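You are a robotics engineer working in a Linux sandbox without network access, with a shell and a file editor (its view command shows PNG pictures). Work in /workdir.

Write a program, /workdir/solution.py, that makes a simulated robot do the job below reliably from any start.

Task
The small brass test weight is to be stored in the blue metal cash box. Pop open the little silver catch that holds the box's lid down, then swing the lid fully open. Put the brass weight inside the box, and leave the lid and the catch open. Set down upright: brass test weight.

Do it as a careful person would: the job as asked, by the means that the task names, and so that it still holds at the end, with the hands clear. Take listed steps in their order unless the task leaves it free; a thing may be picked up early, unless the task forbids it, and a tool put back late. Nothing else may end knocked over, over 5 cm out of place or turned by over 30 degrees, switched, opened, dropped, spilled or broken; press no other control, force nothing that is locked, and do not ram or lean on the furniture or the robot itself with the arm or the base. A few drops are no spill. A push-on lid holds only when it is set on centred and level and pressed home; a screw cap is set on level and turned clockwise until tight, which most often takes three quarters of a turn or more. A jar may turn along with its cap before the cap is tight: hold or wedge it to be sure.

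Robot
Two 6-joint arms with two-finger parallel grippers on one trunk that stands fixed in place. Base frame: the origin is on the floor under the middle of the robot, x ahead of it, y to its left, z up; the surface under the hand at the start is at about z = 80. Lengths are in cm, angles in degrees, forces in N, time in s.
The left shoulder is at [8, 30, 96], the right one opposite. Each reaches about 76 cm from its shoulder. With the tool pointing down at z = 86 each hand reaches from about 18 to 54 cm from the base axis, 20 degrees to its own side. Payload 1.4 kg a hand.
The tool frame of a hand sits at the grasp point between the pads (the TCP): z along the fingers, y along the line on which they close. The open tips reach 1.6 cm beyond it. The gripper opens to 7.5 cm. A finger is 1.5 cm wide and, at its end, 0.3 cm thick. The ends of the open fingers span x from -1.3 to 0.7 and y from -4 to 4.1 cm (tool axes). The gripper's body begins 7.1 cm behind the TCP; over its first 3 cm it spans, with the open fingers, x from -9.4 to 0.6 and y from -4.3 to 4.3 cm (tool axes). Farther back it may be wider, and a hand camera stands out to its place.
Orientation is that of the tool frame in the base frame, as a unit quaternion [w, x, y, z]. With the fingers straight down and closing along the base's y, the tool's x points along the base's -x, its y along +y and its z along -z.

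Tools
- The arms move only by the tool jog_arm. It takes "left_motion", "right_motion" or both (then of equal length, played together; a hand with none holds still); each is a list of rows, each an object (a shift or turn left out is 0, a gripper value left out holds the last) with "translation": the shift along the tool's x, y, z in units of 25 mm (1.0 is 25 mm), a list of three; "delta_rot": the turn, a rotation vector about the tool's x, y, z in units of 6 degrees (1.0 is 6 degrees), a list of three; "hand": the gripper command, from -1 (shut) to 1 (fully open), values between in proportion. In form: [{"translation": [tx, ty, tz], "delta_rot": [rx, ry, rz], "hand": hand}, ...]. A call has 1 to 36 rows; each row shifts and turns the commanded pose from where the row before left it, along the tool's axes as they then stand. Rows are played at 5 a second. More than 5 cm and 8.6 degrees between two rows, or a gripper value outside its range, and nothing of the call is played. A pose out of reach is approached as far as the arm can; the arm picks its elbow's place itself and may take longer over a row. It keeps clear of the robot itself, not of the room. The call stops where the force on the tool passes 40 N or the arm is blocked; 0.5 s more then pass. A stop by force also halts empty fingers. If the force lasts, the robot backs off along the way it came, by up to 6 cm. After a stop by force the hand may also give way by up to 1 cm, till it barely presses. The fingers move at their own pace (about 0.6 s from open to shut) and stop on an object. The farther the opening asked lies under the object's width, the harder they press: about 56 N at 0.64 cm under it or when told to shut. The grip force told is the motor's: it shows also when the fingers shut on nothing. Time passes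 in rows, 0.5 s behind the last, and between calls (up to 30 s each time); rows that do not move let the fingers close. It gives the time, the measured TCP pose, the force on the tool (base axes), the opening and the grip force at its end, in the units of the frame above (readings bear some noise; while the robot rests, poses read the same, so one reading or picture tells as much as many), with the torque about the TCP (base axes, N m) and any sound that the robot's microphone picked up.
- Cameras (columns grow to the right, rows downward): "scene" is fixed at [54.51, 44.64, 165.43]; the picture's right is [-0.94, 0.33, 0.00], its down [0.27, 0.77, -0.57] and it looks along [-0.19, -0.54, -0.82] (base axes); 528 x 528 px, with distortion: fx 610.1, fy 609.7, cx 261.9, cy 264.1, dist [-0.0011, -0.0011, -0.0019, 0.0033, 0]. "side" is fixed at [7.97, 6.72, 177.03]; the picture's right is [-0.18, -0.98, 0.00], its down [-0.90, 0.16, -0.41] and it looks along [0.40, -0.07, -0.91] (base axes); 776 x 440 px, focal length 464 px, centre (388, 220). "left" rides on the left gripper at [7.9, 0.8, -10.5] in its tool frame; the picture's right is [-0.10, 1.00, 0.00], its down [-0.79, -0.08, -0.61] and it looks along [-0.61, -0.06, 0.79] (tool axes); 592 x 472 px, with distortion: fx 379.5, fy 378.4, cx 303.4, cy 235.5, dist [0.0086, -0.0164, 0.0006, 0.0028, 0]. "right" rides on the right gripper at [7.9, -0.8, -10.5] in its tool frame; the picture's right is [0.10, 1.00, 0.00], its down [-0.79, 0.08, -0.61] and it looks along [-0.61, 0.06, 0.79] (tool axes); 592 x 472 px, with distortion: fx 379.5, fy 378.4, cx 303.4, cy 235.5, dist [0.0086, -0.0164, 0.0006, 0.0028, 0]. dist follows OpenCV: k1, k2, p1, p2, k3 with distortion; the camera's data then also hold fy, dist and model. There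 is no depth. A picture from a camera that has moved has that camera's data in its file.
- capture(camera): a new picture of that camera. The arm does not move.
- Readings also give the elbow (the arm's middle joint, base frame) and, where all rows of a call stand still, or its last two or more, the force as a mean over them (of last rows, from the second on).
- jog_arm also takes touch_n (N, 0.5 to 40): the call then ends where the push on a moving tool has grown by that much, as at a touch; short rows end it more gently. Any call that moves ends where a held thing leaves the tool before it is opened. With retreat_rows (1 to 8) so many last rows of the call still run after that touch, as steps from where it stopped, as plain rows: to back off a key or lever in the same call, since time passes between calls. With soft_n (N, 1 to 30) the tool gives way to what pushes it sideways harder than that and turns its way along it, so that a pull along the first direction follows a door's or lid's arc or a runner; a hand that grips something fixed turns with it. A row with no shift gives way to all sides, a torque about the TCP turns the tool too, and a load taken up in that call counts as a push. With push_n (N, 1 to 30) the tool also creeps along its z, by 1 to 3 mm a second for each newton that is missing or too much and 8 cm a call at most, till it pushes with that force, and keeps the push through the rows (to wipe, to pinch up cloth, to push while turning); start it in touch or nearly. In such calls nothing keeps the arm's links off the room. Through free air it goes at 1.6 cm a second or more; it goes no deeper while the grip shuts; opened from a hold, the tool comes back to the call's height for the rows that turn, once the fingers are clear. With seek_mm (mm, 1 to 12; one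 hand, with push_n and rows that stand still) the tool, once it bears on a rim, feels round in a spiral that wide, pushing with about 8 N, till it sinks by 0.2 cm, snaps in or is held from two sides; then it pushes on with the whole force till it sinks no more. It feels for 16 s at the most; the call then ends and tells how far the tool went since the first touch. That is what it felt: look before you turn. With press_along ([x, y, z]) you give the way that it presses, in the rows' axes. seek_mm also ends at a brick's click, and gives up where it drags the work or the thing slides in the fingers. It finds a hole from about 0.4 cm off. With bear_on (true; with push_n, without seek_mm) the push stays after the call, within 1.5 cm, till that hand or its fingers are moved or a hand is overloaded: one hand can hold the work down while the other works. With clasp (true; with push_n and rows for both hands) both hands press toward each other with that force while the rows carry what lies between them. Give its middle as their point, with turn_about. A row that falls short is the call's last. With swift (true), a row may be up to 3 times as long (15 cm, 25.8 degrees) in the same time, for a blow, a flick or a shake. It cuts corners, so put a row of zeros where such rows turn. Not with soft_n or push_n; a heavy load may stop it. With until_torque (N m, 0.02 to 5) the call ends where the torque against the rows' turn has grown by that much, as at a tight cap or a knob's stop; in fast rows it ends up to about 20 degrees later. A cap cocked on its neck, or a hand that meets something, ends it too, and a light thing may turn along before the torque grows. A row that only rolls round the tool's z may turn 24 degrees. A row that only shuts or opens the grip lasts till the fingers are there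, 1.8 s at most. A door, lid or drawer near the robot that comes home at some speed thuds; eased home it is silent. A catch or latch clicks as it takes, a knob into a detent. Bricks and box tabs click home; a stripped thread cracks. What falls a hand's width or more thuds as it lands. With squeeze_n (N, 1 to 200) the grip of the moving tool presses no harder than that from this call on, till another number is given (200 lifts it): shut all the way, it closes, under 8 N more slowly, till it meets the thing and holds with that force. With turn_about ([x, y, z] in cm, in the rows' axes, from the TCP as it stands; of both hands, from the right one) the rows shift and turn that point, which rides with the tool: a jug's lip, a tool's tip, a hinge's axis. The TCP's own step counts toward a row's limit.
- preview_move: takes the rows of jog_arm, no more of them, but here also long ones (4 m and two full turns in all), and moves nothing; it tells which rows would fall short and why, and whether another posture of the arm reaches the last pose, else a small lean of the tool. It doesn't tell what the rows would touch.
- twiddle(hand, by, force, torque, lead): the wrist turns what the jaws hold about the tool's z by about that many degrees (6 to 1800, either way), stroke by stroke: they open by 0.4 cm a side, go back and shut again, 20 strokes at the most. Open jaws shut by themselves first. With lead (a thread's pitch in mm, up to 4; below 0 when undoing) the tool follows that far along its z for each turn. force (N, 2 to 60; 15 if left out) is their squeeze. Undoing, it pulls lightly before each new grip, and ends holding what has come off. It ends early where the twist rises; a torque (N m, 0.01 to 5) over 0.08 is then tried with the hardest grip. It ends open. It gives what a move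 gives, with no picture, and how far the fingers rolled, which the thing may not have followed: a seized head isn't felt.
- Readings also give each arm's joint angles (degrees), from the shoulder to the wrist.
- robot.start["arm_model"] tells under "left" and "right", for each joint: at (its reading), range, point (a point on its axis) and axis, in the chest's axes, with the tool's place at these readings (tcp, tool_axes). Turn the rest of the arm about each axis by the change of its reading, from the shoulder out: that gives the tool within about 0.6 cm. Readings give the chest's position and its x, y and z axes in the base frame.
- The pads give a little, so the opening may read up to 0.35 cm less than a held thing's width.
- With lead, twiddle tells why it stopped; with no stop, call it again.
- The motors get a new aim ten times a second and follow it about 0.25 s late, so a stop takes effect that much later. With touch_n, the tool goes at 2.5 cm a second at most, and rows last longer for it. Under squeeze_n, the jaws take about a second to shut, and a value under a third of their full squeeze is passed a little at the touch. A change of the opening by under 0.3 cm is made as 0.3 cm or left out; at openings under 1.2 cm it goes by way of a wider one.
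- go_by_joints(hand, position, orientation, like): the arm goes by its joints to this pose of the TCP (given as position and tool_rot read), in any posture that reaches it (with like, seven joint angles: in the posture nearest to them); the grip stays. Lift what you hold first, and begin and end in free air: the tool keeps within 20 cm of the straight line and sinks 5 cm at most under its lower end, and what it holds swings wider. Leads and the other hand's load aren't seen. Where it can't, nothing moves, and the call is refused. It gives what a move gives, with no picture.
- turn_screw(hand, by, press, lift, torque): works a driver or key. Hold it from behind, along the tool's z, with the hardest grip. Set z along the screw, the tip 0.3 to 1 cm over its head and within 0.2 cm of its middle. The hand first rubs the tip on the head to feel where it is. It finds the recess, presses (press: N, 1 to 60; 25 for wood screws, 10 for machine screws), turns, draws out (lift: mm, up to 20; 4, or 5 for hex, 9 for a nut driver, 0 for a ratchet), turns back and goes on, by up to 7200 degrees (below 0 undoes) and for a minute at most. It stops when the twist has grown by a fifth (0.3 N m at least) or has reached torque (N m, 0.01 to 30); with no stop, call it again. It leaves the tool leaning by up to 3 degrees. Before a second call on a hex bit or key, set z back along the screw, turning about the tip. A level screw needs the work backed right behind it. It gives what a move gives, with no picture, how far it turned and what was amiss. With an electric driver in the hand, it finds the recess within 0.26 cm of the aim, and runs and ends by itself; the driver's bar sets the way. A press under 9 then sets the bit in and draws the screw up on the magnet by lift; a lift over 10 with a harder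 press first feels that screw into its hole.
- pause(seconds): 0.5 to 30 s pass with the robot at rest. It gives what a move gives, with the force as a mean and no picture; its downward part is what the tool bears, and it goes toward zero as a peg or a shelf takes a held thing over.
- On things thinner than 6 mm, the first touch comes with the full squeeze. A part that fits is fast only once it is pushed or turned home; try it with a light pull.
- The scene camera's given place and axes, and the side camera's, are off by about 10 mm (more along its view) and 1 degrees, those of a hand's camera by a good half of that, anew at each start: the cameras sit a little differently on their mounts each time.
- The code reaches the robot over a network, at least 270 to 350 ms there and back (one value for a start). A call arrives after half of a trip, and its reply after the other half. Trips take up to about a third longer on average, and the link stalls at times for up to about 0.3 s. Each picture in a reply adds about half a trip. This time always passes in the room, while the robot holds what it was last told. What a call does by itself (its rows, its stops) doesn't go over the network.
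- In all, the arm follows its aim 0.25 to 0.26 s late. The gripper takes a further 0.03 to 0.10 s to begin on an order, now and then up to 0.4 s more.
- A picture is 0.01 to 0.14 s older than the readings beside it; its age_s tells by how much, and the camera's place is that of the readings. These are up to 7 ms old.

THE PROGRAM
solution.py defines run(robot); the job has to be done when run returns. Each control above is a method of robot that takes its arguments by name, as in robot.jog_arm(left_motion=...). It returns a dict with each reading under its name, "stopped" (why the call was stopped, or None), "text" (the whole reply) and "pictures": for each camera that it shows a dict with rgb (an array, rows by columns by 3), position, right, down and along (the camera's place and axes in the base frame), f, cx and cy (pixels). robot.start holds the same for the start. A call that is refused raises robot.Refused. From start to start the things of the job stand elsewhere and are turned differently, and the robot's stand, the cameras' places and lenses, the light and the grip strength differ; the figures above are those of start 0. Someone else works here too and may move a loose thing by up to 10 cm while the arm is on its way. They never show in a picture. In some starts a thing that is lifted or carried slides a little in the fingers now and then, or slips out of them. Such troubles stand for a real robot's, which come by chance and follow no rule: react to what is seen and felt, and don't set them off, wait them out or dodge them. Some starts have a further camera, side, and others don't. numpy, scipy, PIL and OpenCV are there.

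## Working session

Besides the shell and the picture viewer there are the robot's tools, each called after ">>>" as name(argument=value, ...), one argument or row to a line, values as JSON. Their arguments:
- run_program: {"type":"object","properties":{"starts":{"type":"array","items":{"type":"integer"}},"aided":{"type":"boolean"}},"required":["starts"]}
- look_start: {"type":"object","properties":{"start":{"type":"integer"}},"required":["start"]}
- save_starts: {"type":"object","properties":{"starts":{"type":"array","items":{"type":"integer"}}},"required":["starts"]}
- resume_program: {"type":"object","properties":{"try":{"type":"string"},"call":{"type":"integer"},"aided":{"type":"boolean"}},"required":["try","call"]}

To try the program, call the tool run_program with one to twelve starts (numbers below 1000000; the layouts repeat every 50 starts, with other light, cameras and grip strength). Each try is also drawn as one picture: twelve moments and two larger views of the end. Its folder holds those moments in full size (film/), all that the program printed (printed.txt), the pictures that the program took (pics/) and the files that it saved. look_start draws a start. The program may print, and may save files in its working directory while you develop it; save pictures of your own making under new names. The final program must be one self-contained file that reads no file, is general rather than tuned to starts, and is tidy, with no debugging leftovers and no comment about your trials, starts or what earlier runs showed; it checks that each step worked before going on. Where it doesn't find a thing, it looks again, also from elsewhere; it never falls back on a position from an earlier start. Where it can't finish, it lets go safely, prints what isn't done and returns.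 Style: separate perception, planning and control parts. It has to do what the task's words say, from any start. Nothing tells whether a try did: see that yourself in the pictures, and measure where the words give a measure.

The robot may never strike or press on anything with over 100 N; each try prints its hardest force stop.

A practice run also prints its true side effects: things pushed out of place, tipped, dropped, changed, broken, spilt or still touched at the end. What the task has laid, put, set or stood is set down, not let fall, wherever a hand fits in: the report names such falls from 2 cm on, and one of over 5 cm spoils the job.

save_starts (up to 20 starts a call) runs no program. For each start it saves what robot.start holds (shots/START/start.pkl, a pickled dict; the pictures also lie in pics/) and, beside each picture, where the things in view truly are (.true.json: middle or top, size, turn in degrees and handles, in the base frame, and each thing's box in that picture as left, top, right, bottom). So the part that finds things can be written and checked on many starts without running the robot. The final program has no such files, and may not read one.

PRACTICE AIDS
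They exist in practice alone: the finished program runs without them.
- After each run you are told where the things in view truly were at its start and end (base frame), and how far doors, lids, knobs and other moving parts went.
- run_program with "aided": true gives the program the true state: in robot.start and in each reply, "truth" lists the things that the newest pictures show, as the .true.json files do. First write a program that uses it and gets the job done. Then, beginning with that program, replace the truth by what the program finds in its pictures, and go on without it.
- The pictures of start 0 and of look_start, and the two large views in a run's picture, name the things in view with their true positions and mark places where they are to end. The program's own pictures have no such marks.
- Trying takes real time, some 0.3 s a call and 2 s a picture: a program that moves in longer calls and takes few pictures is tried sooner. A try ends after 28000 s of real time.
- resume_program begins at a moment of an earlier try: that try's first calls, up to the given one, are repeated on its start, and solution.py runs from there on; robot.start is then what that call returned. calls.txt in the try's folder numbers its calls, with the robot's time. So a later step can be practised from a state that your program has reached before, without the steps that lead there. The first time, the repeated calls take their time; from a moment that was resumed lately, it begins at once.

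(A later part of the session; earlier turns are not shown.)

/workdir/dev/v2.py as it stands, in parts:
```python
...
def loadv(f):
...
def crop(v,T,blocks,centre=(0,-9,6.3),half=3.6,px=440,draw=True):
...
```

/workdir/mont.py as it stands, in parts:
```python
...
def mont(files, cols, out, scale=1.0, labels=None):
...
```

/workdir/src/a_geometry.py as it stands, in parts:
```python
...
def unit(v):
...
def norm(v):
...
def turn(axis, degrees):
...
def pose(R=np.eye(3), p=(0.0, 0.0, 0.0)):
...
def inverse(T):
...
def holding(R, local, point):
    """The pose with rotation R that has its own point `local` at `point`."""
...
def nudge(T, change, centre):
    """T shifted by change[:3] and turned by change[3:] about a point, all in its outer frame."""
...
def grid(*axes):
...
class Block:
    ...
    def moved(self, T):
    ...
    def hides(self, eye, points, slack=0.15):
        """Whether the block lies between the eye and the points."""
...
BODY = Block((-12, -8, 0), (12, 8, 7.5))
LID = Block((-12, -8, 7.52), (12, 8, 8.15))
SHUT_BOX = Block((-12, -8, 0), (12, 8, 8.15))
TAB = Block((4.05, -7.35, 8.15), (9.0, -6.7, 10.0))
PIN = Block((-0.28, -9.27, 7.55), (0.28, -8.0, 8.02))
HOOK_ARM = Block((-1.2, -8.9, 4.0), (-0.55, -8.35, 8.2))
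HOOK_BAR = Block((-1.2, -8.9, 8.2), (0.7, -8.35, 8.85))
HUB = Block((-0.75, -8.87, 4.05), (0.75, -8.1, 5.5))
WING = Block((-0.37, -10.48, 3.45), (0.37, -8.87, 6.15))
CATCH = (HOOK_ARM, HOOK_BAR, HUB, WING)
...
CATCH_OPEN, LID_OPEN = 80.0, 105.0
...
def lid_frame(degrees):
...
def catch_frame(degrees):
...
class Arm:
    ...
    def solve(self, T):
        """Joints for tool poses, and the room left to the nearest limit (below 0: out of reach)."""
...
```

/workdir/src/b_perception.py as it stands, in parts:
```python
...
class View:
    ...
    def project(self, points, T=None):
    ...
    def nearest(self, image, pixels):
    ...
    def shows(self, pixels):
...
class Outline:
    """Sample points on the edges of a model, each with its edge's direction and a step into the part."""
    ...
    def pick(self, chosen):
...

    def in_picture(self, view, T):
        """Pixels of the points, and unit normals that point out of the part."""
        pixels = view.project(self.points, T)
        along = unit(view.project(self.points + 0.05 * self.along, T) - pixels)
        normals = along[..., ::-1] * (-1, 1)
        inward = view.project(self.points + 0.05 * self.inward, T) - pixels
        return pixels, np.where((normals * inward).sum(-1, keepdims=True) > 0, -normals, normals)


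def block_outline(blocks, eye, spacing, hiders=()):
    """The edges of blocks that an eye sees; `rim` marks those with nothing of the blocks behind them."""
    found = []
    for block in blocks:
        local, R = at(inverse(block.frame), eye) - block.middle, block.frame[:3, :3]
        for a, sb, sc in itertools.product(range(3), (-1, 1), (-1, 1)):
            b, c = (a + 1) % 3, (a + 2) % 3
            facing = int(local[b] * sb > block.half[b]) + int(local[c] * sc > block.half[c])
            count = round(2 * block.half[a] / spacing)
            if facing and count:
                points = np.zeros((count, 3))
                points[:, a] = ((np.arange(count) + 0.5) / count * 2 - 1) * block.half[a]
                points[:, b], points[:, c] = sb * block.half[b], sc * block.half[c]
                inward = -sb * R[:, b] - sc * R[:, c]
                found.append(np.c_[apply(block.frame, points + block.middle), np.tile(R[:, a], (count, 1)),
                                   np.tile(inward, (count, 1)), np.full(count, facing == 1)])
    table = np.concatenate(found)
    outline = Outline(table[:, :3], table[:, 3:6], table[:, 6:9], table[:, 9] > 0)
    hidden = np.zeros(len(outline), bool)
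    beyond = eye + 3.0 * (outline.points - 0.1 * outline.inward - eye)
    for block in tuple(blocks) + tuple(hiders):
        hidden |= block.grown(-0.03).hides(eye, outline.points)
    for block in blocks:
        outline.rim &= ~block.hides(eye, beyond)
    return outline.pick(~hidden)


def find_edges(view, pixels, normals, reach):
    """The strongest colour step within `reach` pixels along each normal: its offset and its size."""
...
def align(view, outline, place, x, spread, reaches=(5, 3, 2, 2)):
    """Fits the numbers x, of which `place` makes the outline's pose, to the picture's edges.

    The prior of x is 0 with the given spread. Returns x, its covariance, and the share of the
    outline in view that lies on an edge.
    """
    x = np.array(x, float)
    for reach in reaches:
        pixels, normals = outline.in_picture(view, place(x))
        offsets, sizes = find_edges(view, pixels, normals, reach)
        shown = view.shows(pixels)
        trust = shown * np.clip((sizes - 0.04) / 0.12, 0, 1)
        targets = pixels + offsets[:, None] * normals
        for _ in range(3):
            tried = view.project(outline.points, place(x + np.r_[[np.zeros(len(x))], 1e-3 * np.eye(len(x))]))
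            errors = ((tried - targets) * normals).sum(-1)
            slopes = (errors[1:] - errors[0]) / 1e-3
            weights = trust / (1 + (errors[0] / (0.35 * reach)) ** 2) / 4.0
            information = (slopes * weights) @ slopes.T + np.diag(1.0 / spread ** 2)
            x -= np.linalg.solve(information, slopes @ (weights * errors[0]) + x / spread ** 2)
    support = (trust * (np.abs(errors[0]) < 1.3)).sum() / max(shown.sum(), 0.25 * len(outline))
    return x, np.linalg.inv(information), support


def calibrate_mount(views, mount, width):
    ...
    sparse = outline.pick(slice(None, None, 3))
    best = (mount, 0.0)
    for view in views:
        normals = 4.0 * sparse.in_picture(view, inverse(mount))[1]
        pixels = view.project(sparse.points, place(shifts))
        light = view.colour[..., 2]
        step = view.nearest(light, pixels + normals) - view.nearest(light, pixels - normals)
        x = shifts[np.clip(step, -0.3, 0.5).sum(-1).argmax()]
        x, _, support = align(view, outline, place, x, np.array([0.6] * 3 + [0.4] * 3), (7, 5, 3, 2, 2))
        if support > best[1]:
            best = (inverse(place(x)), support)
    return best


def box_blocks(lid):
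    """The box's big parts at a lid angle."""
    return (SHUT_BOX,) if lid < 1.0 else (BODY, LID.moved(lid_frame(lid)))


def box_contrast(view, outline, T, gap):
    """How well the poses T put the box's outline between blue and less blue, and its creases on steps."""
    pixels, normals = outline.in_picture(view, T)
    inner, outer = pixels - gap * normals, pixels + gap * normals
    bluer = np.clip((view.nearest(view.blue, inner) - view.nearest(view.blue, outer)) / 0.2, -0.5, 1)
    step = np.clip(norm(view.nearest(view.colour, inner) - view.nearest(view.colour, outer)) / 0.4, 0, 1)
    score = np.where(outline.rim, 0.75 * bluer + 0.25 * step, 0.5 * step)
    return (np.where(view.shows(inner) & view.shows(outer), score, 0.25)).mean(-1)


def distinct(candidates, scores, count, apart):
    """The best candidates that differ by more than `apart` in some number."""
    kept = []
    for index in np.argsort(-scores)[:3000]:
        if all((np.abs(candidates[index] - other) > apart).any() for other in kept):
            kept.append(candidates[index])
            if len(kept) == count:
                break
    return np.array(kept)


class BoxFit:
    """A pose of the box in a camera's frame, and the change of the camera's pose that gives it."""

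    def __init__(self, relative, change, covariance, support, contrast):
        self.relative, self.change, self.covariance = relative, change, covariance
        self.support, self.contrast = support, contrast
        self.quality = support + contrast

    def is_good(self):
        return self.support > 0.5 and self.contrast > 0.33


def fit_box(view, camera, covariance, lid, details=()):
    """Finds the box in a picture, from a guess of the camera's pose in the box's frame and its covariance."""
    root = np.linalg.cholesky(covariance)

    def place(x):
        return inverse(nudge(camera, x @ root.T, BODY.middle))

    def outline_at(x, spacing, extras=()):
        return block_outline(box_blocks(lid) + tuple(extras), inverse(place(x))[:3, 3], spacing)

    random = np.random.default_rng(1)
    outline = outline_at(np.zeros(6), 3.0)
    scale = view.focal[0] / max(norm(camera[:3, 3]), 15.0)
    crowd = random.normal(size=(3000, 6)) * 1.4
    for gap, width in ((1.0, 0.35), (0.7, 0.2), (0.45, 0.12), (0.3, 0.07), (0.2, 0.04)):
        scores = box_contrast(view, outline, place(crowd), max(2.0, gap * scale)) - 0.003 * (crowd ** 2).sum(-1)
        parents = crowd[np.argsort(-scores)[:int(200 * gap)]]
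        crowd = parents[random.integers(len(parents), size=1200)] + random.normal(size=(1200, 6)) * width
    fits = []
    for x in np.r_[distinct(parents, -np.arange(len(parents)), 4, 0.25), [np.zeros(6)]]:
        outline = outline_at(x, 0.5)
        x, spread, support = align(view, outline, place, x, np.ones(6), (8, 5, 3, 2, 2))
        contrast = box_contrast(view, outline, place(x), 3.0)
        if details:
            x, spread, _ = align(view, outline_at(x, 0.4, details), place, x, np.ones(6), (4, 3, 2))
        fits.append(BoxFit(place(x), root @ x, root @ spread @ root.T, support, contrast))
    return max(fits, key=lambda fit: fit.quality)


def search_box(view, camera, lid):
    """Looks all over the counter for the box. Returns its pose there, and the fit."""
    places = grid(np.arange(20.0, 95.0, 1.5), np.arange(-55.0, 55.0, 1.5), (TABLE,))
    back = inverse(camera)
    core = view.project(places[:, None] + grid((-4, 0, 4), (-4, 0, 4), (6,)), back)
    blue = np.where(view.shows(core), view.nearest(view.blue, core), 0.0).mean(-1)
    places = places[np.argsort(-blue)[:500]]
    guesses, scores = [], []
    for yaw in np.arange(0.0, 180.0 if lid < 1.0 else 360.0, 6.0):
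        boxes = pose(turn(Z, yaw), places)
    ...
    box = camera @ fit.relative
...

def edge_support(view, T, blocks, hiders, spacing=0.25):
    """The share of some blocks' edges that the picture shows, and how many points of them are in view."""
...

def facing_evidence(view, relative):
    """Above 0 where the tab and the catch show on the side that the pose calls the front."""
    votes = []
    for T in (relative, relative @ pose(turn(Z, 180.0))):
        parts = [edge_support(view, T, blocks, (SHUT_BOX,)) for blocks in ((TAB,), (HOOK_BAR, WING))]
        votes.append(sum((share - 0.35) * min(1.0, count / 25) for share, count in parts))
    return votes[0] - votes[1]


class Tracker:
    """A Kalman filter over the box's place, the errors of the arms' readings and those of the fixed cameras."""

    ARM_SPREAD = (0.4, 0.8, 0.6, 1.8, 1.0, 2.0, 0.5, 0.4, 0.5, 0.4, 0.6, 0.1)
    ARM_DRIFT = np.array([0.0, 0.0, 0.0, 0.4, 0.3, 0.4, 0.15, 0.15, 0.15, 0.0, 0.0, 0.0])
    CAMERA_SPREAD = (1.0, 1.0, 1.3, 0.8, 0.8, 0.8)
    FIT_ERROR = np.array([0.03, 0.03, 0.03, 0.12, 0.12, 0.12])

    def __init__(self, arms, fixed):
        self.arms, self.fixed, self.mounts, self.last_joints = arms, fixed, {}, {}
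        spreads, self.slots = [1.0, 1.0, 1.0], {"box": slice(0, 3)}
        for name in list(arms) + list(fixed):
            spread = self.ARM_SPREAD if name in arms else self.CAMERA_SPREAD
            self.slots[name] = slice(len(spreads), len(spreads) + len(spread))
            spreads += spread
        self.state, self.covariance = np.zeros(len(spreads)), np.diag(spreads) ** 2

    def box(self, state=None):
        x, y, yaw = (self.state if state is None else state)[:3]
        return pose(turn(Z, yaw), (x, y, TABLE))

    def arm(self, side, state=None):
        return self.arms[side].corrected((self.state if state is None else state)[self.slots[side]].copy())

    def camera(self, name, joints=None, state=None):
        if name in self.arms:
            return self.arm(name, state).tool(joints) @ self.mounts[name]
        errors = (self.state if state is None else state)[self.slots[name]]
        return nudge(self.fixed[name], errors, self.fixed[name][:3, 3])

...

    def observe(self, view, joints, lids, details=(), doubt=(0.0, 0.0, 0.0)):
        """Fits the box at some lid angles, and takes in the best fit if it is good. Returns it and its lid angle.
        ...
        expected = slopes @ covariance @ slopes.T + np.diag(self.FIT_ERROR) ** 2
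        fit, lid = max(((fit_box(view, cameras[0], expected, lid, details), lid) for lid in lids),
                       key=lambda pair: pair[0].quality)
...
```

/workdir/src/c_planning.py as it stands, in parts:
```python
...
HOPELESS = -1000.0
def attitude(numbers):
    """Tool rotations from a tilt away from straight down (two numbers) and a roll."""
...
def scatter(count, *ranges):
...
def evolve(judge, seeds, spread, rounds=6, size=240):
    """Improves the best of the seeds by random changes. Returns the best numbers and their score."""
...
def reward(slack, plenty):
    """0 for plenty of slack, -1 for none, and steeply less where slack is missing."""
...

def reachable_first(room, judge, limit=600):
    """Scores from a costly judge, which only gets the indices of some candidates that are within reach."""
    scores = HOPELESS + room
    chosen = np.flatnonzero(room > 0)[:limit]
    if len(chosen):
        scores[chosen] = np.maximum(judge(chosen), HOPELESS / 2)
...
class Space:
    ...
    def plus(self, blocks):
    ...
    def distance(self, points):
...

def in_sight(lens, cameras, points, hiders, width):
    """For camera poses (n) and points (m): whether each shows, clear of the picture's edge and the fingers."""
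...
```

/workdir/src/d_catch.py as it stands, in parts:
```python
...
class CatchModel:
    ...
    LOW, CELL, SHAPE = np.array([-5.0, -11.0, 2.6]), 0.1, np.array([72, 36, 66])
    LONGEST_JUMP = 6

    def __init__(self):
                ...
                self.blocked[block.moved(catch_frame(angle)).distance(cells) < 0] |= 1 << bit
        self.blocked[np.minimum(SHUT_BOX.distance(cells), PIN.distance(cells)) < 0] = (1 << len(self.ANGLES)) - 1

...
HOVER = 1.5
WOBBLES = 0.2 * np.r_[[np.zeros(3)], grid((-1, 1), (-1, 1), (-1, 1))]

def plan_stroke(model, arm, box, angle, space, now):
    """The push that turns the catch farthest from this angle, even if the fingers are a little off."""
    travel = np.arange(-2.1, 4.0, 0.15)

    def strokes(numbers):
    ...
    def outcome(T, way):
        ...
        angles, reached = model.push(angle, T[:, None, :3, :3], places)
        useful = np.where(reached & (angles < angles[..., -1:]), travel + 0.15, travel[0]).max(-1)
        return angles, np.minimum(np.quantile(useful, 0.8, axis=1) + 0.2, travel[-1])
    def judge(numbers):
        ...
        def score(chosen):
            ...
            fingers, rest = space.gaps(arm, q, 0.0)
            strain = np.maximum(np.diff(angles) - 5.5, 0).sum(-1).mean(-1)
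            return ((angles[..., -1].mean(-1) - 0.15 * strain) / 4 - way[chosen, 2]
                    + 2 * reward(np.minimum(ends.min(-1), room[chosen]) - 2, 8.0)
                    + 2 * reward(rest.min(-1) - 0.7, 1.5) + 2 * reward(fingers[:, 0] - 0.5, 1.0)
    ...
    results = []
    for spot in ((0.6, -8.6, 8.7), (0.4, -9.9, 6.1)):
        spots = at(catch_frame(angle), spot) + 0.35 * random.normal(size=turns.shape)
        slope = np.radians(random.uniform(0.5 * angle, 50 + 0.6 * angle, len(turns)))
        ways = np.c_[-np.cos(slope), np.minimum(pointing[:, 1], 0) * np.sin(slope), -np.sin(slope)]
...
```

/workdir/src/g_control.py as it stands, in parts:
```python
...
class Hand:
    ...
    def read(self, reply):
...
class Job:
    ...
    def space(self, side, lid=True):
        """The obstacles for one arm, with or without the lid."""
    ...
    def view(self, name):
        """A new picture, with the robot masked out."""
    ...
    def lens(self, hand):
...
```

View /workdir/v/a.png

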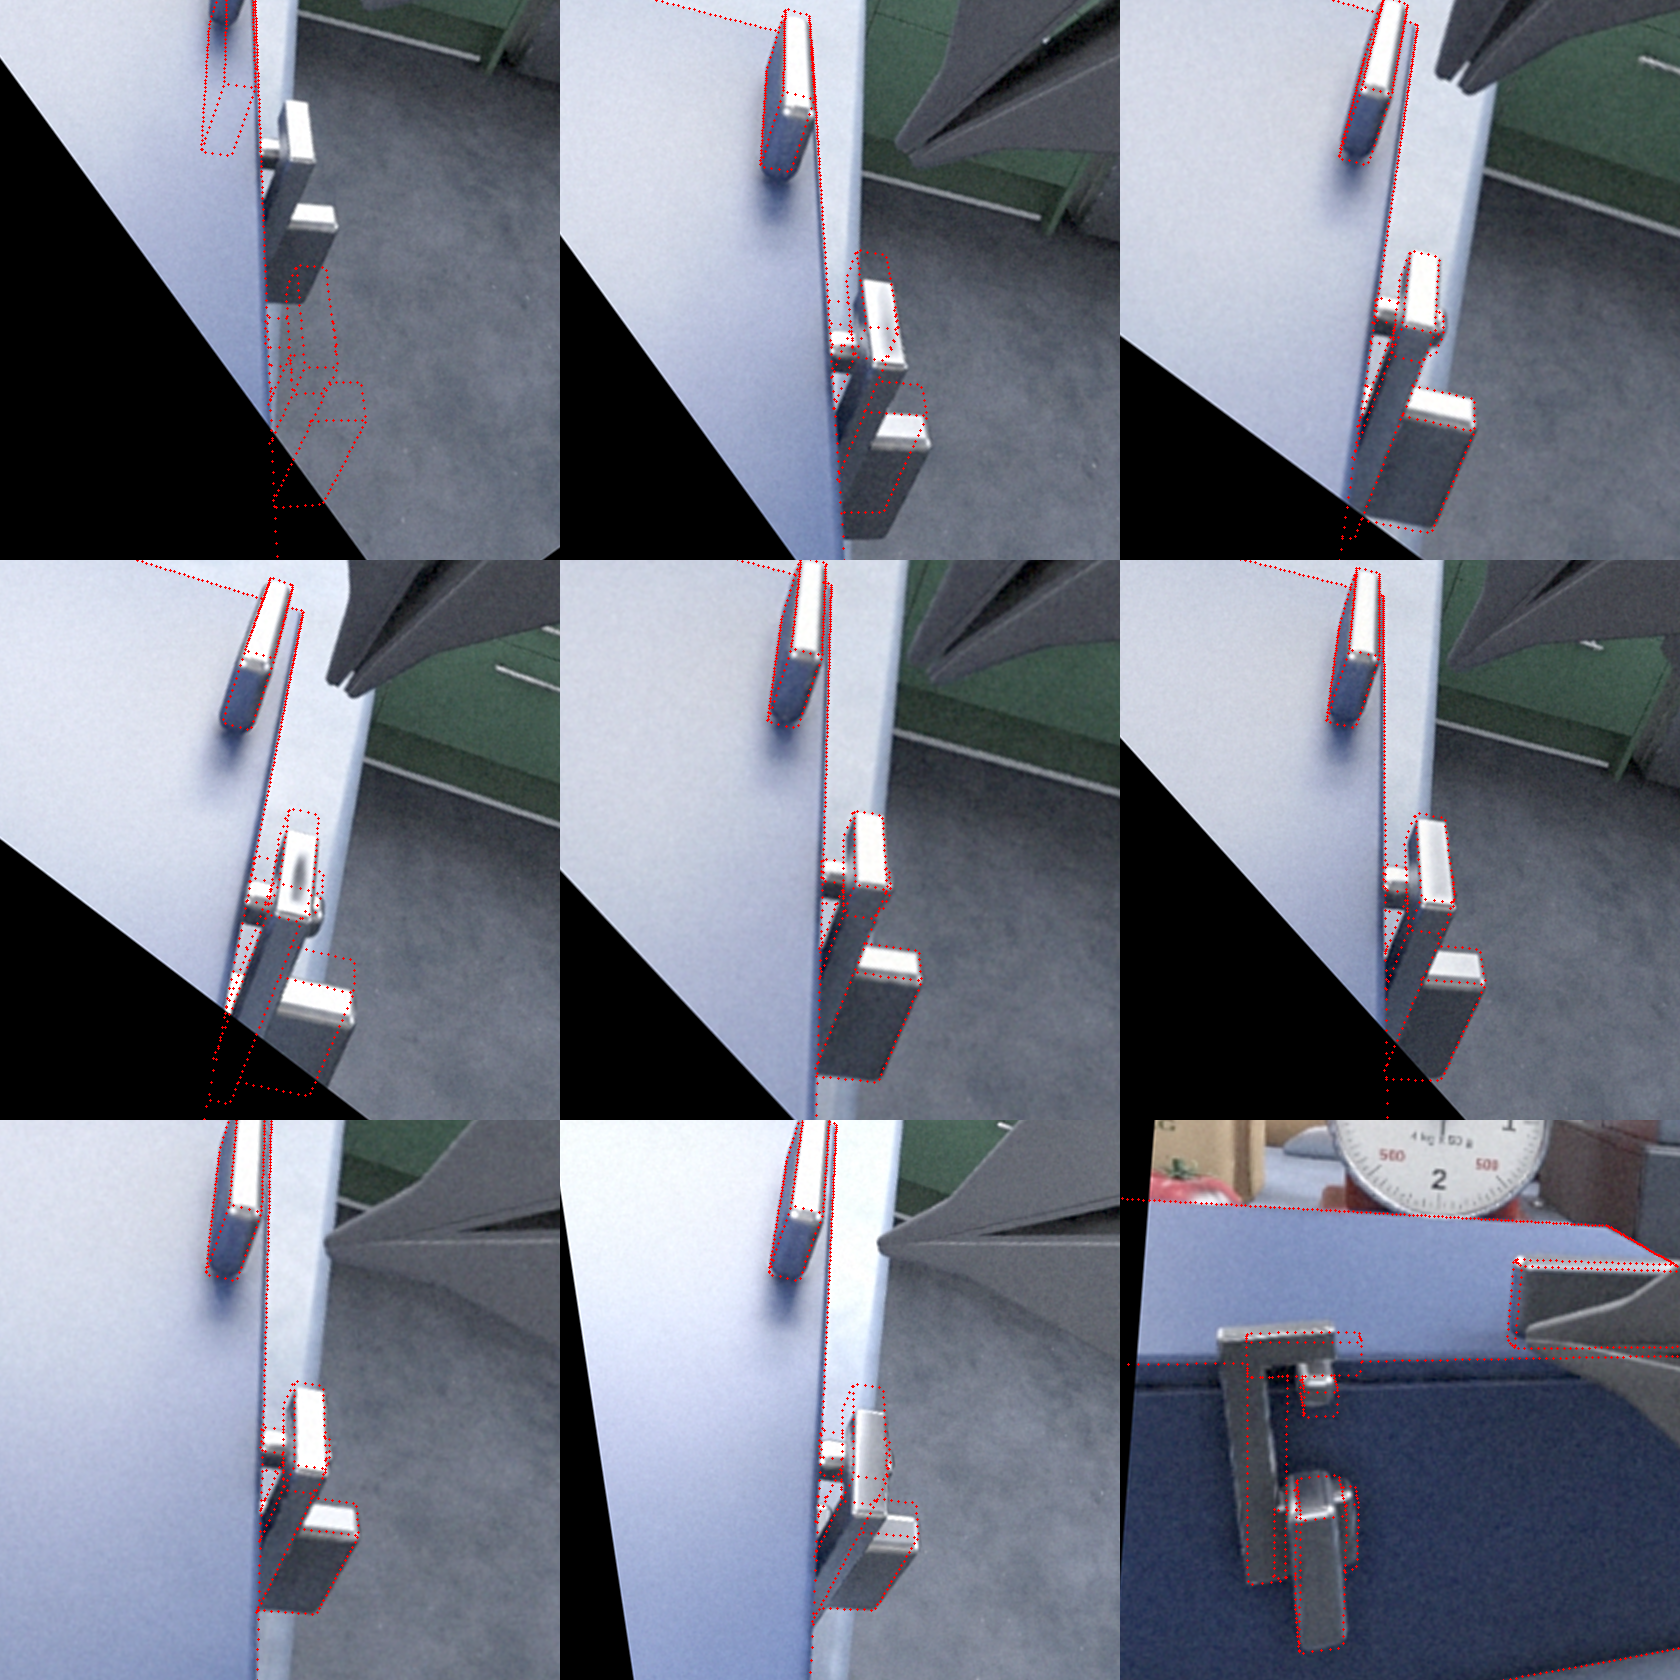

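```bash
cd /workdir; python3 - <<'E'
s=open('src/b_perception.py').read()
a=s.index('def box_blocks');b=s.index('def distinct')
s=s[:a]+'''def box_blocks(lid):
    """The box's big parts at a lid angle."""
    return (SHUT_BOX,) if lid < 1.0 else (BODY, LID.moved(lid_frame(lid)))


def box_fittings(lid, catch=None):
    """The box's small silver parts; the catch is among them where its angle is known."""
    parts = [block.moved(lid_frame(lid)) for block in (TAB, PIN)]
    return tuple(parts + ([] if catch is None else [block.moved(catch_frame(catch)) for block in CATCH]))


def edge_steps(view, outline, T, gap):
    """For poses T and the outline's points: the colour step across it, the gain in blue, and whether it is in view."""
    pixels, normals = outline.in_picture(view, T)
    inner, outer = pixels - gap * normals, pixels + gap * normals
    step = np.clip(norm(view.nearest(view.colour, inner) - view.nearest(view.colour, outer)) / 0.4, 0, 1)
    bluer = np.clip((view.nearest(view.blue, inner) - view.nearest(view.blue, outer)) / 0.2, -0.5, 1)
    return step, bluer, view.shows(inner) & view.shows(outer)


def box_contrast(view, outline, T, gap):
    """How well the poses T put the box's outline between blue and less blue, and its creases on steps."""
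    step, bluer, shown = edge_steps(view, outline, T, gap)
    return np.where(shown, np.where(outline.rim, 0.75 * bluer + 0.25 * step, 0.5 * step), 0.25).mean(-1)


def fitting_contrast(view, outline, T, gap):
    """How well the poses T put the outline of silver parts on colour steps."""
    step, _, shown = edge_steps(view, outline, T, gap)
    return np.where(shown, step, 0.4).sum(-1) / max(len(outline), 12)


def edge_support(view, outline, T, reach=1.5):
    """The share of an outline's points in view that lie on an edge, and how many are in view."""
    pixels, normals = outline.in_picture(view, T)
    shown = view.shows(pixels)
    if not shown.any():
        return 0.0, 0
    _, sizes = find_edges(view, pixels[shown], normals[shown], reach)
    return float(np.clip((sizes - 0.05) / 0.25, 0, 1).mean()), int(shown.sum())


'''+s[b:]
a=s.index('class BoxFit');b=s.index('def search_box')
s=s[:a]+'''class BoxFit:
    """A pose of the box in a camera's frame, and the change of the camera's pose that gives it."""

    def __init__(self, relative, change, covariance, support, contrast, detail):
        self.relative, self.change, self.covariance = relative, change, covariance
        self.support, self.contrast, self.detail = support, contrast, detail
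        self.quality = support + contrast + detail

    def is_good(self):
        return self.support > 0.5 and self.contrast > 0.2 and self.detail > 0.35 and self.quality > 1.4


def fit_box(view, camera, covariance, lid, fittings=()):
    """Finds the box in a picture, from a guess of the camera's pose in the box's frame and its covariance."""
    root, blocks = np.linalg.cholesky(covariance), box_blocks(lid)

    def place(x):
        return inverse(nudge(camera, x @ root.T, BODY.middle))

    def outlines_at(x, spacing):
        eye = inverse(place(x))[:3, 3]
        return block_outline(blocks, eye, spacing, fittings), block_outline(fittings, eye, spacing / 3, blocks)

    random = np.random.default_rng(1)
    big, small = outlines_at(np.zeros(6), 2.4)
    scale = view.focal[0] / max(norm(camera[:3, 3]), 15.0)
    crowd = random.normal(size=(3000, 6)) * 1.4
    for gap, width in ((1.0, 0.35), (0.7, 0.2), (0.45, 0.12), (0.3, 0.07), (0.2, 0.04)):
        poses = place(crowd)
        scores = (box_contrast(view, big, poses, max(2.0, gap * scale)) - 0.003 * (crowd ** 2).sum(-1)
                  + 0.4 * fitting_contrast(view, small, poses, max(1.5, 0.3 * gap * scale)))
        parents = crowd[np.argsort(-scores)[:int(200 * gap)]]
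        crowd = parents[random.integers(len(parents), size=1200)] + random.normal(size=(1200, 6)) * width
    fits = []
    for x in np.r_[distinct(parents, -np.arange(len(parents)), 4, 0.25), [np.zeros(6)]]:
        big, small = outlines_at(x, 0.6)
        x, spread, on_edge = align(view, big.plus(small.pick(small.rim)), place, x, np.ones(6), (8, 5, 3, 2, 2))
        shown = view.shows(view.project(big.points, place(x))).sum()
        detail, count = edge_support(view, small, place(x))
        fits.append(BoxFit(place(x), root @ x, root @ spread @ root.T,
                           on_edge[:len(big)].sum() / max(shown, 0.25 * len(big)), box_contrast(view, big, place(x), 3.0),
                           (detail * count + 0.55 * 20) / (count + 20)))
    return max(fits, key=lambda fit: fit.quality)


'''+s[b:]
a=s.index('def edge_support(view, T, blocks');b=s.index('class Tracker')
s=s[:a]+'''def facing_evidence(view, relative):
    """Above 0 where the tab and the catch show on the side that the pose calls the front."""
    votes = []
    for T in (relative, relative @ pose(turn(Z, 180.0))):
        parts = [edge_support(view, block_outline(blocks, inverse(T)[:3, 3], 0.25, (SHUT_BOX,)), T)
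                 for blocks in ((TAB,), (HOOK_BAR, WING))]
        votes.append(sum((share - 0.35) * min(1.0, count / 25) for share, count in parts))
    return votes[0] - votes[1]


CATCH_ANGLES = np.arange(0.0, CATCH_OPEN + 1, 2.0)


def catch_evidence(view, relative, lid):
    """How well the picture agrees with each of CATCH_ANGLES."""
    eye = inverse(relative)[:3, 3]
    others = box_blocks(lid) + box_fittings(lid)
    known = view.project(block_outline(others, eye, 0.04).points, relative)
    taken = np.ones(view.free.shape, np.uint8)
    taken[tuple(np.clip(np.rint(known), 0, view.size - 1).astype(int).T[::-1])] = 0
    taken = cv2.distanceTransform(taken, cv2.DIST_L2, 3) < 2.5
    shifts = grid(*[np.arange(-3.0, 3.1, 1.0)] * 2)
    evidence = []
    for angle in CATCH_ANGLES:
        outline = block_outline([block.moved(catch_frame(angle)) for block in (HOOK_ARM, HOOK_BAR, WING)], eye, 0.12,
                                others + (HUB.moved(catch_frame(angle)),))
        pixels, normals = outline.in_picture(view, relative)
        counts = view.shows(pixels) & ~view.nearest(taken, pixels)
        pixels = pixels + shifts[:, None]
        steps = [view.nearest(view.colour, pixels + k * normals) - view.nearest(view.colour, pixels - k * normals)
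                 for k in (1.2, 1.2 * normals[:, ::-1] * (-1, 1) / np.where(normals == 0, 1e-9, normals))]
        across = np.clip((norm(steps[0]) - norm(steps[1])) / 0.25, 0, 1)
        scores = ((across - 0.25) * counts * np.where(outline.rim, 1.0, 0.5)).sum(-1) * 0.12
        evidence.append((scores - 0.04 * (shifts ** 2).sum(-1)).max())
    return np.array(evidence)


'''+s[b:]
s=s.replace('''        steps = [view.nearest(view.colour, pixels + k * normals) - view.nearest(view.colour, pixels - k * normals)
                 for k in (1.2, 1.2 * normals[:, ::-1] * (-1, 1) / np.where(normals == 0, 1e-9, normals))]
        across = np.clip((norm(steps[0]) - norm(steps[1])) / 0.25, 0, 1)
''','''        across, along = (norm(view.nearest(view.colour, pixels + step) - view.nearest(view.colour, pixels - step))
                         for step in (1.3 * normals, 1.3 * normals[:, ::-1] * (-1, 1)))
        across = np.clip((across - along) / 0.25, 0, 1)
''')
s=s.replace('''    def in_picture(self, view, T):''','''    def plus(self, other):
        return Outline(np.r_[self.points, other.points], np.r_[self.along, other.along],
                       np.r_[self.inward, other.inward], np.r_[self.rim, other.rim])

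    def in_picture(self, view, T):''')
s=s.replace("    found = []\n    for block in blocks:\n        local, R","    found = [np.zeros((0, 10))]\n    for block in blocks:\n        local, R")
s=s.replace('''    The prior of x is 0 with the given spread. Returns x, its covariance, and the share of the
    outline in view that lies on an edge.''','''    The prior of x is 0 with the given spread. Returns x, its covariance, and how surely each
    point of the outline lies on an edge.''')
s=s.replace('''    support = (trust * (np.abs(errors[0]) < 1.3)).sum() / max(shown.sum(), 0.25 * len(outline))
    return x, np.linalg.inv(information), support''','''    return x, np.linalg.inv(information), trust * (np.abs(errors[0]) < 1.3)''')
s=s.replace('''        shown = view.shows(pixels)
        trust = shown * np.clip''','''        trust = view.shows(pixels) * np.clip''')
s=s.replace('''        x, _, support = align(view, outline, place, x, np.array([0.6] * 3 + [0.4] * 3), (7, 5, 3, 2, 2))
        if support > best[1]:
            best = (inverse(place(x)), support)''','''        x, _, on_edge = align(view, outline, place, x, np.array([0.6] * 3 + [0.4] * 3), (7, 5, 3, 2, 2))
        if on_edge.mean() > best[1]:
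            best = (inverse(place(x)), on_edge.mean())''')
s=s.replace('''def observe(self, view, joints, lids, details=(), doubt''','''def observe(self, view, joints, lids, catch=None, doubt''')
s=s.replace('''((fit_box(view, cameras[0], expected, lid, details), lid) for lid in lids)''','''((fit_box(view, cameras[0], expected, lid, box_fittings(lid, catch)), lid) for lid in lids)''')
open('src/b_perception.py','w').write(s)
E
cd dev; cat > v4.py <<'E'
from v2 import *
V=[d for d in loadv('008_start3') if d['n']<105]
ims=[];lab=[]
for d in V[1::2]:
    v=d['v'];t=time.time();c=d['truth']['float box catch']['now']
    f=fit_box(v,inverse(d['rel']),np.diag([.7 if d['n']>15 else 3,.7,.7,1,1,1])**2,0,box_fittings(0))
    t1=time.time();ev=catch_evidence(v,f.relative,0);a=CATCH_ANGLES[ev.argmax()]
    print(d['n'],round(f.support,2),round(f.contrast,2),round(f.detail,2),f.change,round(t1-t,2),'catch',c,a,ev[::4].round(1),round(time.time()-t1,2))
    ims.append(crop(v,f.relative,(SHUT_BOX,)+box_fittings(0,a),(1.5,-8.5,7.5),5.5,px=460))
mont(ims,3,'/workdir/v/a.png')
E
python3 v4.py
```

```text
15 0.55 0.27 0.77 [-4.95  0.01  0.    0.91 -0.   -0.05] 0.28 catch 0.0 10.0 [ 3.6  5.2  3.1  2.6  1.   0.4  2.3  0.7 -0.4 -0.6 -0.5] 0.14
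28 0.59 0.29 0.61 [ 0.25  0.02  0.04  0.95  0.46 -0.17] 0.28 catch 0.5 4.0 [ 4.3  4.3  1.4 -0.3  2.3  1.3 -0.  -1.  -1.4 -0.6 -1. ] 0.15
32 0.68 0.29 0.73 [ 0.14  0.02  0.09  0.45  0.06 -0.34] 0.33 catch 0.5 4.0 [ 8.6  8.   4.6  3.6  2.5  0.5  0.8 -0.5 -0.1  0.8  0.9] 0.19
45 0.67 0.34 0.71 [ 0.48 -0.05  0.   -0.7   0.7   0.01] 0.3 catch 0.0 4.0 [ 6.4  6.4  3.1  2.9  2.1  0.9  0.4 -0.  -0.8  0.1  0.2] 0.2
49 0.69 0.3 0.67 [ 0.02  0.02  0.15  0.29  0.23 -0.3 ] 0.36 catch 0.0 0.0 [ 7.9  4.5  2.   2.2  1.1  0.4  1.7  0.2 -0.1  0.5  0.3] 0.17
62 0.65 0.3 0.71 [ 0.    0.08  0.3   0.72  0.5  -0.36] 0.33 catch 1.3 2.0 [ 6.1  4.2  1.7  0.3 -0.3  2.  -0.3 -1.3 -1.2 -0.6 -1. ] 0.15
66 0.7 0.34 0.76 [ 0.09  0.08  0.37  0.86  0.27 -0.39] 0.3 catch 1.3 2.0 [ 7.   5.7  2.8  1.4  3.3  2.9  1.1  0.3  0.6  0.9 -0.2] 0.16
82 0.68 0.38 0.63 [ 0.23  0.08  0.28  1.32  0.16 -0.39] 0.32 catch 5.5 6.0 [ 2.7  7.3  2.7  2.1 -0.1 -0.3 -0.6  0.1 -0.5 -0.8 -0.6] 0.17
87 0.96 0.48 0.59 [ 0.23 -0.14  0.13 -0.14  0.4   0.26] 0.39 catch 5.5 6.0 [ 5.7 10.3  2.5 -0.6 -0.8 -0.6 -1.4 -2.1 -1.6 -1.5 -1.1] 0.23
```

View /workdir/v/a.png

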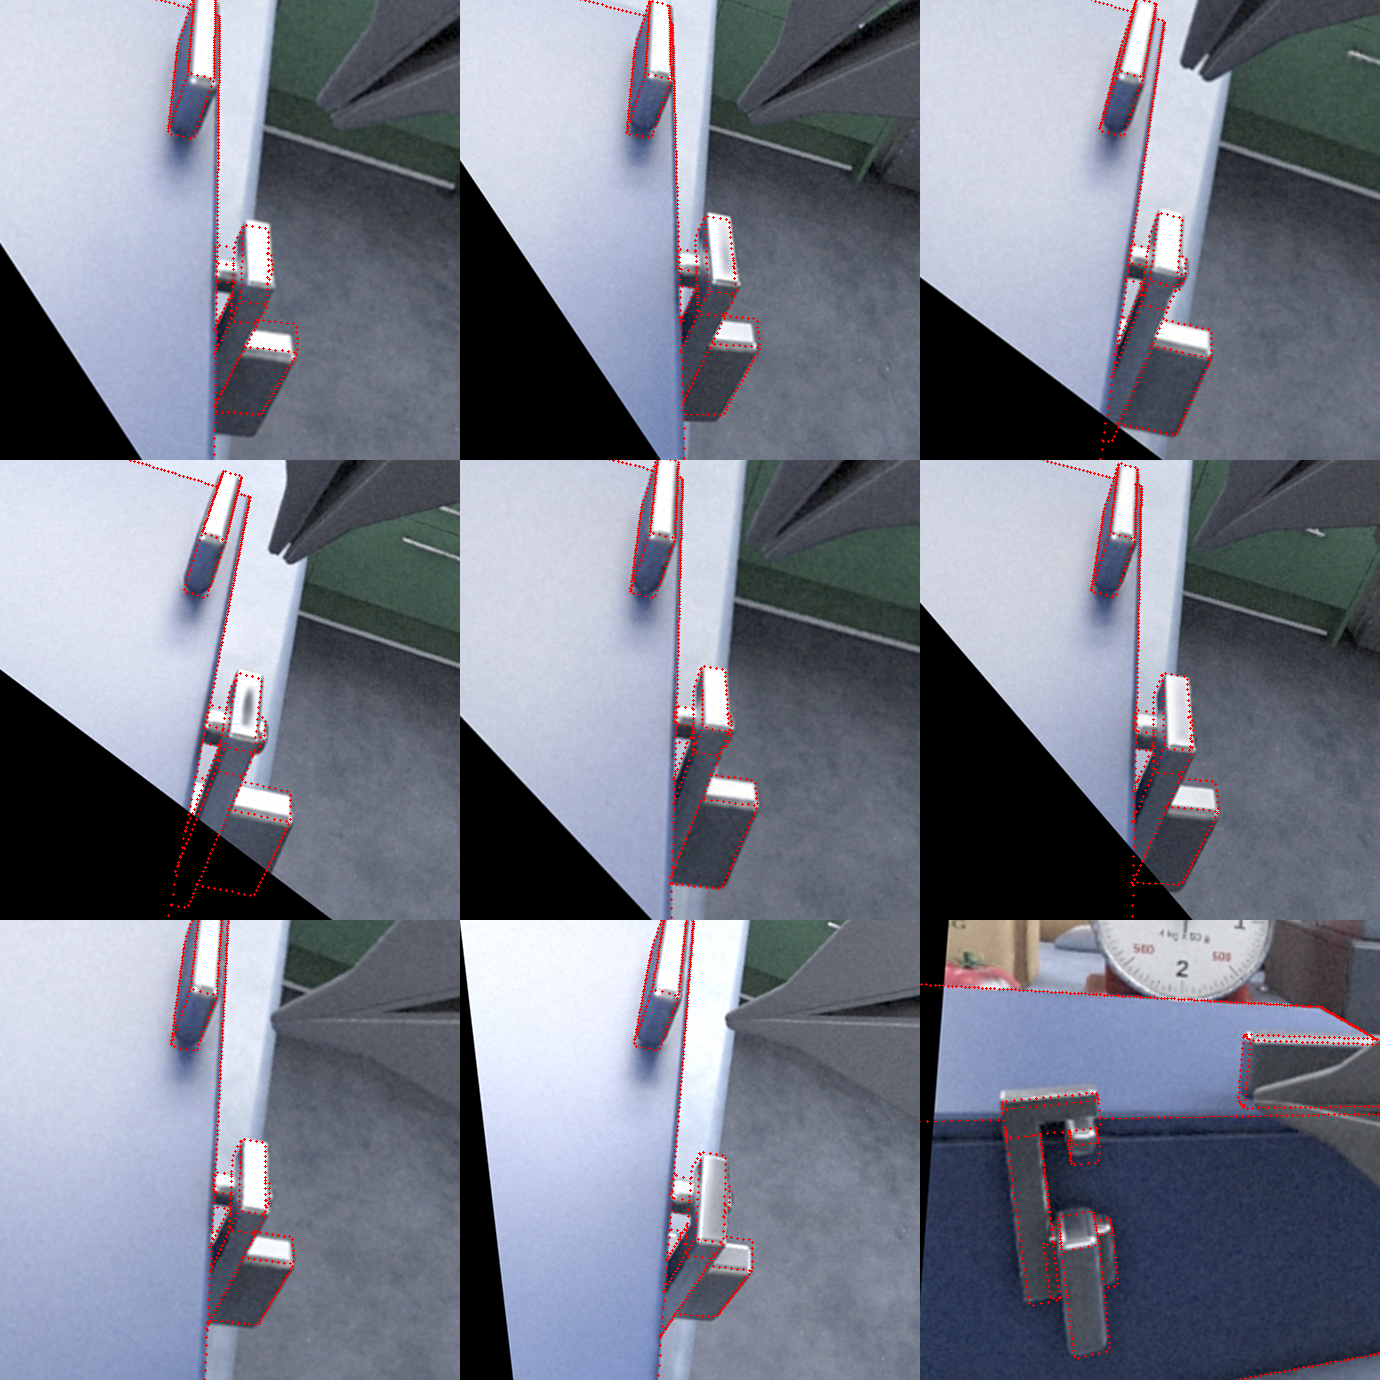

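```bash
cd /workdir; python3 - <<'E'
s=open('src/b_perception.py').read()
s=s.replace("weights = trust / (1 + (errors[0] / (0.35 * reach)) ** 2) / 4.0","weights = trust / (1 + (errors[0] / (0.35 * reach)) ** 2) / 10.0")
open('src/b_perception.py','w').write(s)

s=open('src/c_planning.py').read()
s=s.replace('''def reachable_first(room, judge, limit=600):
    """Scores from a costly judge, which only gets the indices of some candidates that are within reach."""
    scores = HOPELESS + room
    chosen = np.flatnonzero(room > 0)[:limit]
''','''def reachable_first(room, judge, limit=600, rank=None):
    """Scores from a costly judge, which only gets the indices of some candidates that are within reach."""
    scores = HOPELESS + room
    chosen = np.flatnonzero(room > 0)
    chosen = (chosen if rank is None else chosen[np.argsort(rank[chosen])])[:limit]
''')
a=s.index('def in_sight')
s=s[:a]+'''def in_sight(lens, cameras, points, hiders):
    """For camera poses (n) and points (m): whether each shows, clear of the picture's edge and the fingers."""
    pixels = lens.project(points, inverse(cameras))
    seen = lens.shows(pixels) & ((pixels > 25) & (pixels < lens.size - 25)).all(-1)
    for block in hiders:
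        seen &= ~block.hides(cameras[:, None, :3, 3], points)
    return seen


def plan_look(arm, lens, mount, points, hiders, distance, near, loyalty, space, width, margin=4.0):
    """Joints from which the hand camera sees most of the points from about a distance, or None.

    Each degree by which the joints differ from `near` costs `loyalty`; seeing all points is worth 6.
    """
    middle = points.mean(0)

    def cameras_of(numbers):
        R = attitude(numbers) @ mount[:3, :3]
        ray = unit(np.c_[numbers[:, 4:6], np.ones(len(numbers))])
        return holding(R, ray * numbers[:, 3:4], middle)

    def judge(numbers):
        cameras = cameras_of(numbers)
        q, room = arm.solve(cameras @ inverse(mount))
        change = norm((q - near) * (1, 1, 1, 1, 1, 0.6))

        def score(chosen):
            seen = in_sight(lens, cameras[chosen], points, hiders).mean(-1)
            gaps = np.minimum(*space.gaps(arm, q[chosen], width))
            steep = np.minimum(unit(cameras[chosen, :3, 3] - middle)[:, 2], 0.6)
            return (6 * seen + reward(gaps - margin, 2.0) + 0.5 * reward(room[chosen] - 3, 10.0) + 1.5 * steep
                    - 4 * np.log(np.maximum(numbers[chosen, 3], 1) / distance) ** 2 - loyalty * change[chosen])
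        return reachable_first(room, score, rank=change * loyalty + np.arange(len(room)) % 7 / 3)

    seeds = scatter(20000, (-85, 85), (-95, 60), (-180, 180), (0.8 * distance, 1.6 * distance), (-0.4, 0.4), (-0.45, 0.1))
    numbers, _ = evolve(judge, seeds, np.array([12, 12, 20, 4, 0.12, 0.12]))
    q, room = arm.solve(cameras_of(numbers[None])[0] @ inverse(mount))
    return q if room > 1 and min(space.gaps(arm, q, width)) > margin - 1 else None
'''
open('src/c_planning.py','w').write(s)

s=open('src/d_catch.py').read()
s=s.replace("LONGEST_JUMP = 6","LONGEST_JUMP = 4")
s=s.replace("self.blocked[np.minimum(SHUT_BOX.distance(cells), PIN.distance(cells)) < 0]","self.blocked[np.minimum(SHUT_BOX.distance(cells), PIN.distance(cells)) < 0.04]")
s=s.replace("WOBBLES = 0.2 *","WOBBLES = 0.22 *")
s=s.replace('''    travel = np.arange(-2.1, 4.0, 0.15)
''','''    travel, goal = np.arange(-2.1, 4.0, 0.15), CATCH_OPEN if angle > 22 else 40.0
''')
s=s.replace('''        useful = np.where''','''        angles = np.minimum(angles, goal)
        useful = np.where''')
s=s.replace('''            strain = np.maximum(np.diff(angles) - 5.5, 0).sum(-1).mean(-1)
            return ((angles[..., -1].mean(-1) - 0.15 * strain) / 4 - way[chosen, 2]
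''','''            effort = np.maximum(angles[..., 3:] - angles[..., :-3] - 11.0, 0).sum(-1).mean(-1) / 3
            spread = (angles.std(1) * np.gradient(angles.mean(1), axis=-1)).sum(-1) / (goal - angle + 5)
            gain = 0.6 * angles[..., -1].mean(-1) + 0.4 * angles[..., -1].min(-1) - goal
            return ((gain - effort * (0.25 + 0.5 * norm(way[chosen, :2])) - spread) / 4
''')
s=s.replace("for spot in ((0.6, -8.6, 8.7), (0.4, -9.9, 6.1)):","for spot in ((0.7, -8.6, 8.5), (0.4, -9.9, 6.0)):")
s=s.replace("slope = np.radians(random.uniform(0.5 * angle, 50 + 0.6 * angle, len(turns)))","slope = np.radians(random.uniform(0.7 * angle - 10, 25 + angle, len(turns)))")
open('src/d_catch.py','w').write(s)
E
cat dev/t_catch.py
```

```text
from lib import *
t=time.time();model=CatchModel();print(len(SKIN),time.time()-t)
# experiment check
R=np.stack([np.array([0,-1,.0])-unit([0,.5,-1])*(unit([0,.5,-1])@[0,-1,0]),np.zeros(3),unit([0,.5,-1])],1);R[:,0]=unit(R[:,0]);R[:,1]=np.cross(R[:,2],R[:,0])
tips=np.array([[-1.5,-9.26,7.9],[-1.52,-9.25,7.62],[-1.77,-9.26,7.06],[-2.07,-9.28,6.64],[-2.29,-9.34,6.17],[-2.56,-9.34,5.8],[-2.73,-9.33,5.44],[-2.85,-9.34,5.17]])
print(model.push(37.8,R,tips-R@[0,0,1.55]),'true 37.8 38.4 43.8 50.3 55.9 62.7 67.9 71.6')
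for s in map(int,sys.argv[1:]):
    st,T=load_start(s);B=true_box(T);space=Space([SHUT_BOX.moved(B),TAB.moved(B)])
    print(s,B[:2,3],round(heading(B)))
    for h in SIDES:
        arm=Arm(st,h);now=arm.solve(read_pose(st,h))[0];a=0
        for k in range(3):
            t=time.time();p=plan_stroke(model,arm,B,a,space,now)
            if p.score<-100: break
            print('  ',h[0],f'{p.score:.1f}',p.angle.round(),'tip',at(p.start,TIP)+2.1*p.way,'way',p.way,f'len {p.length:.1f} z',p.start[:3,2],'x',p.start[:3,0],f'{time.time()-t:.1f}s');a=np.median(p.angle);now=arm.solve(B@p.start)[0]
            if a>78 or a<30:break
```

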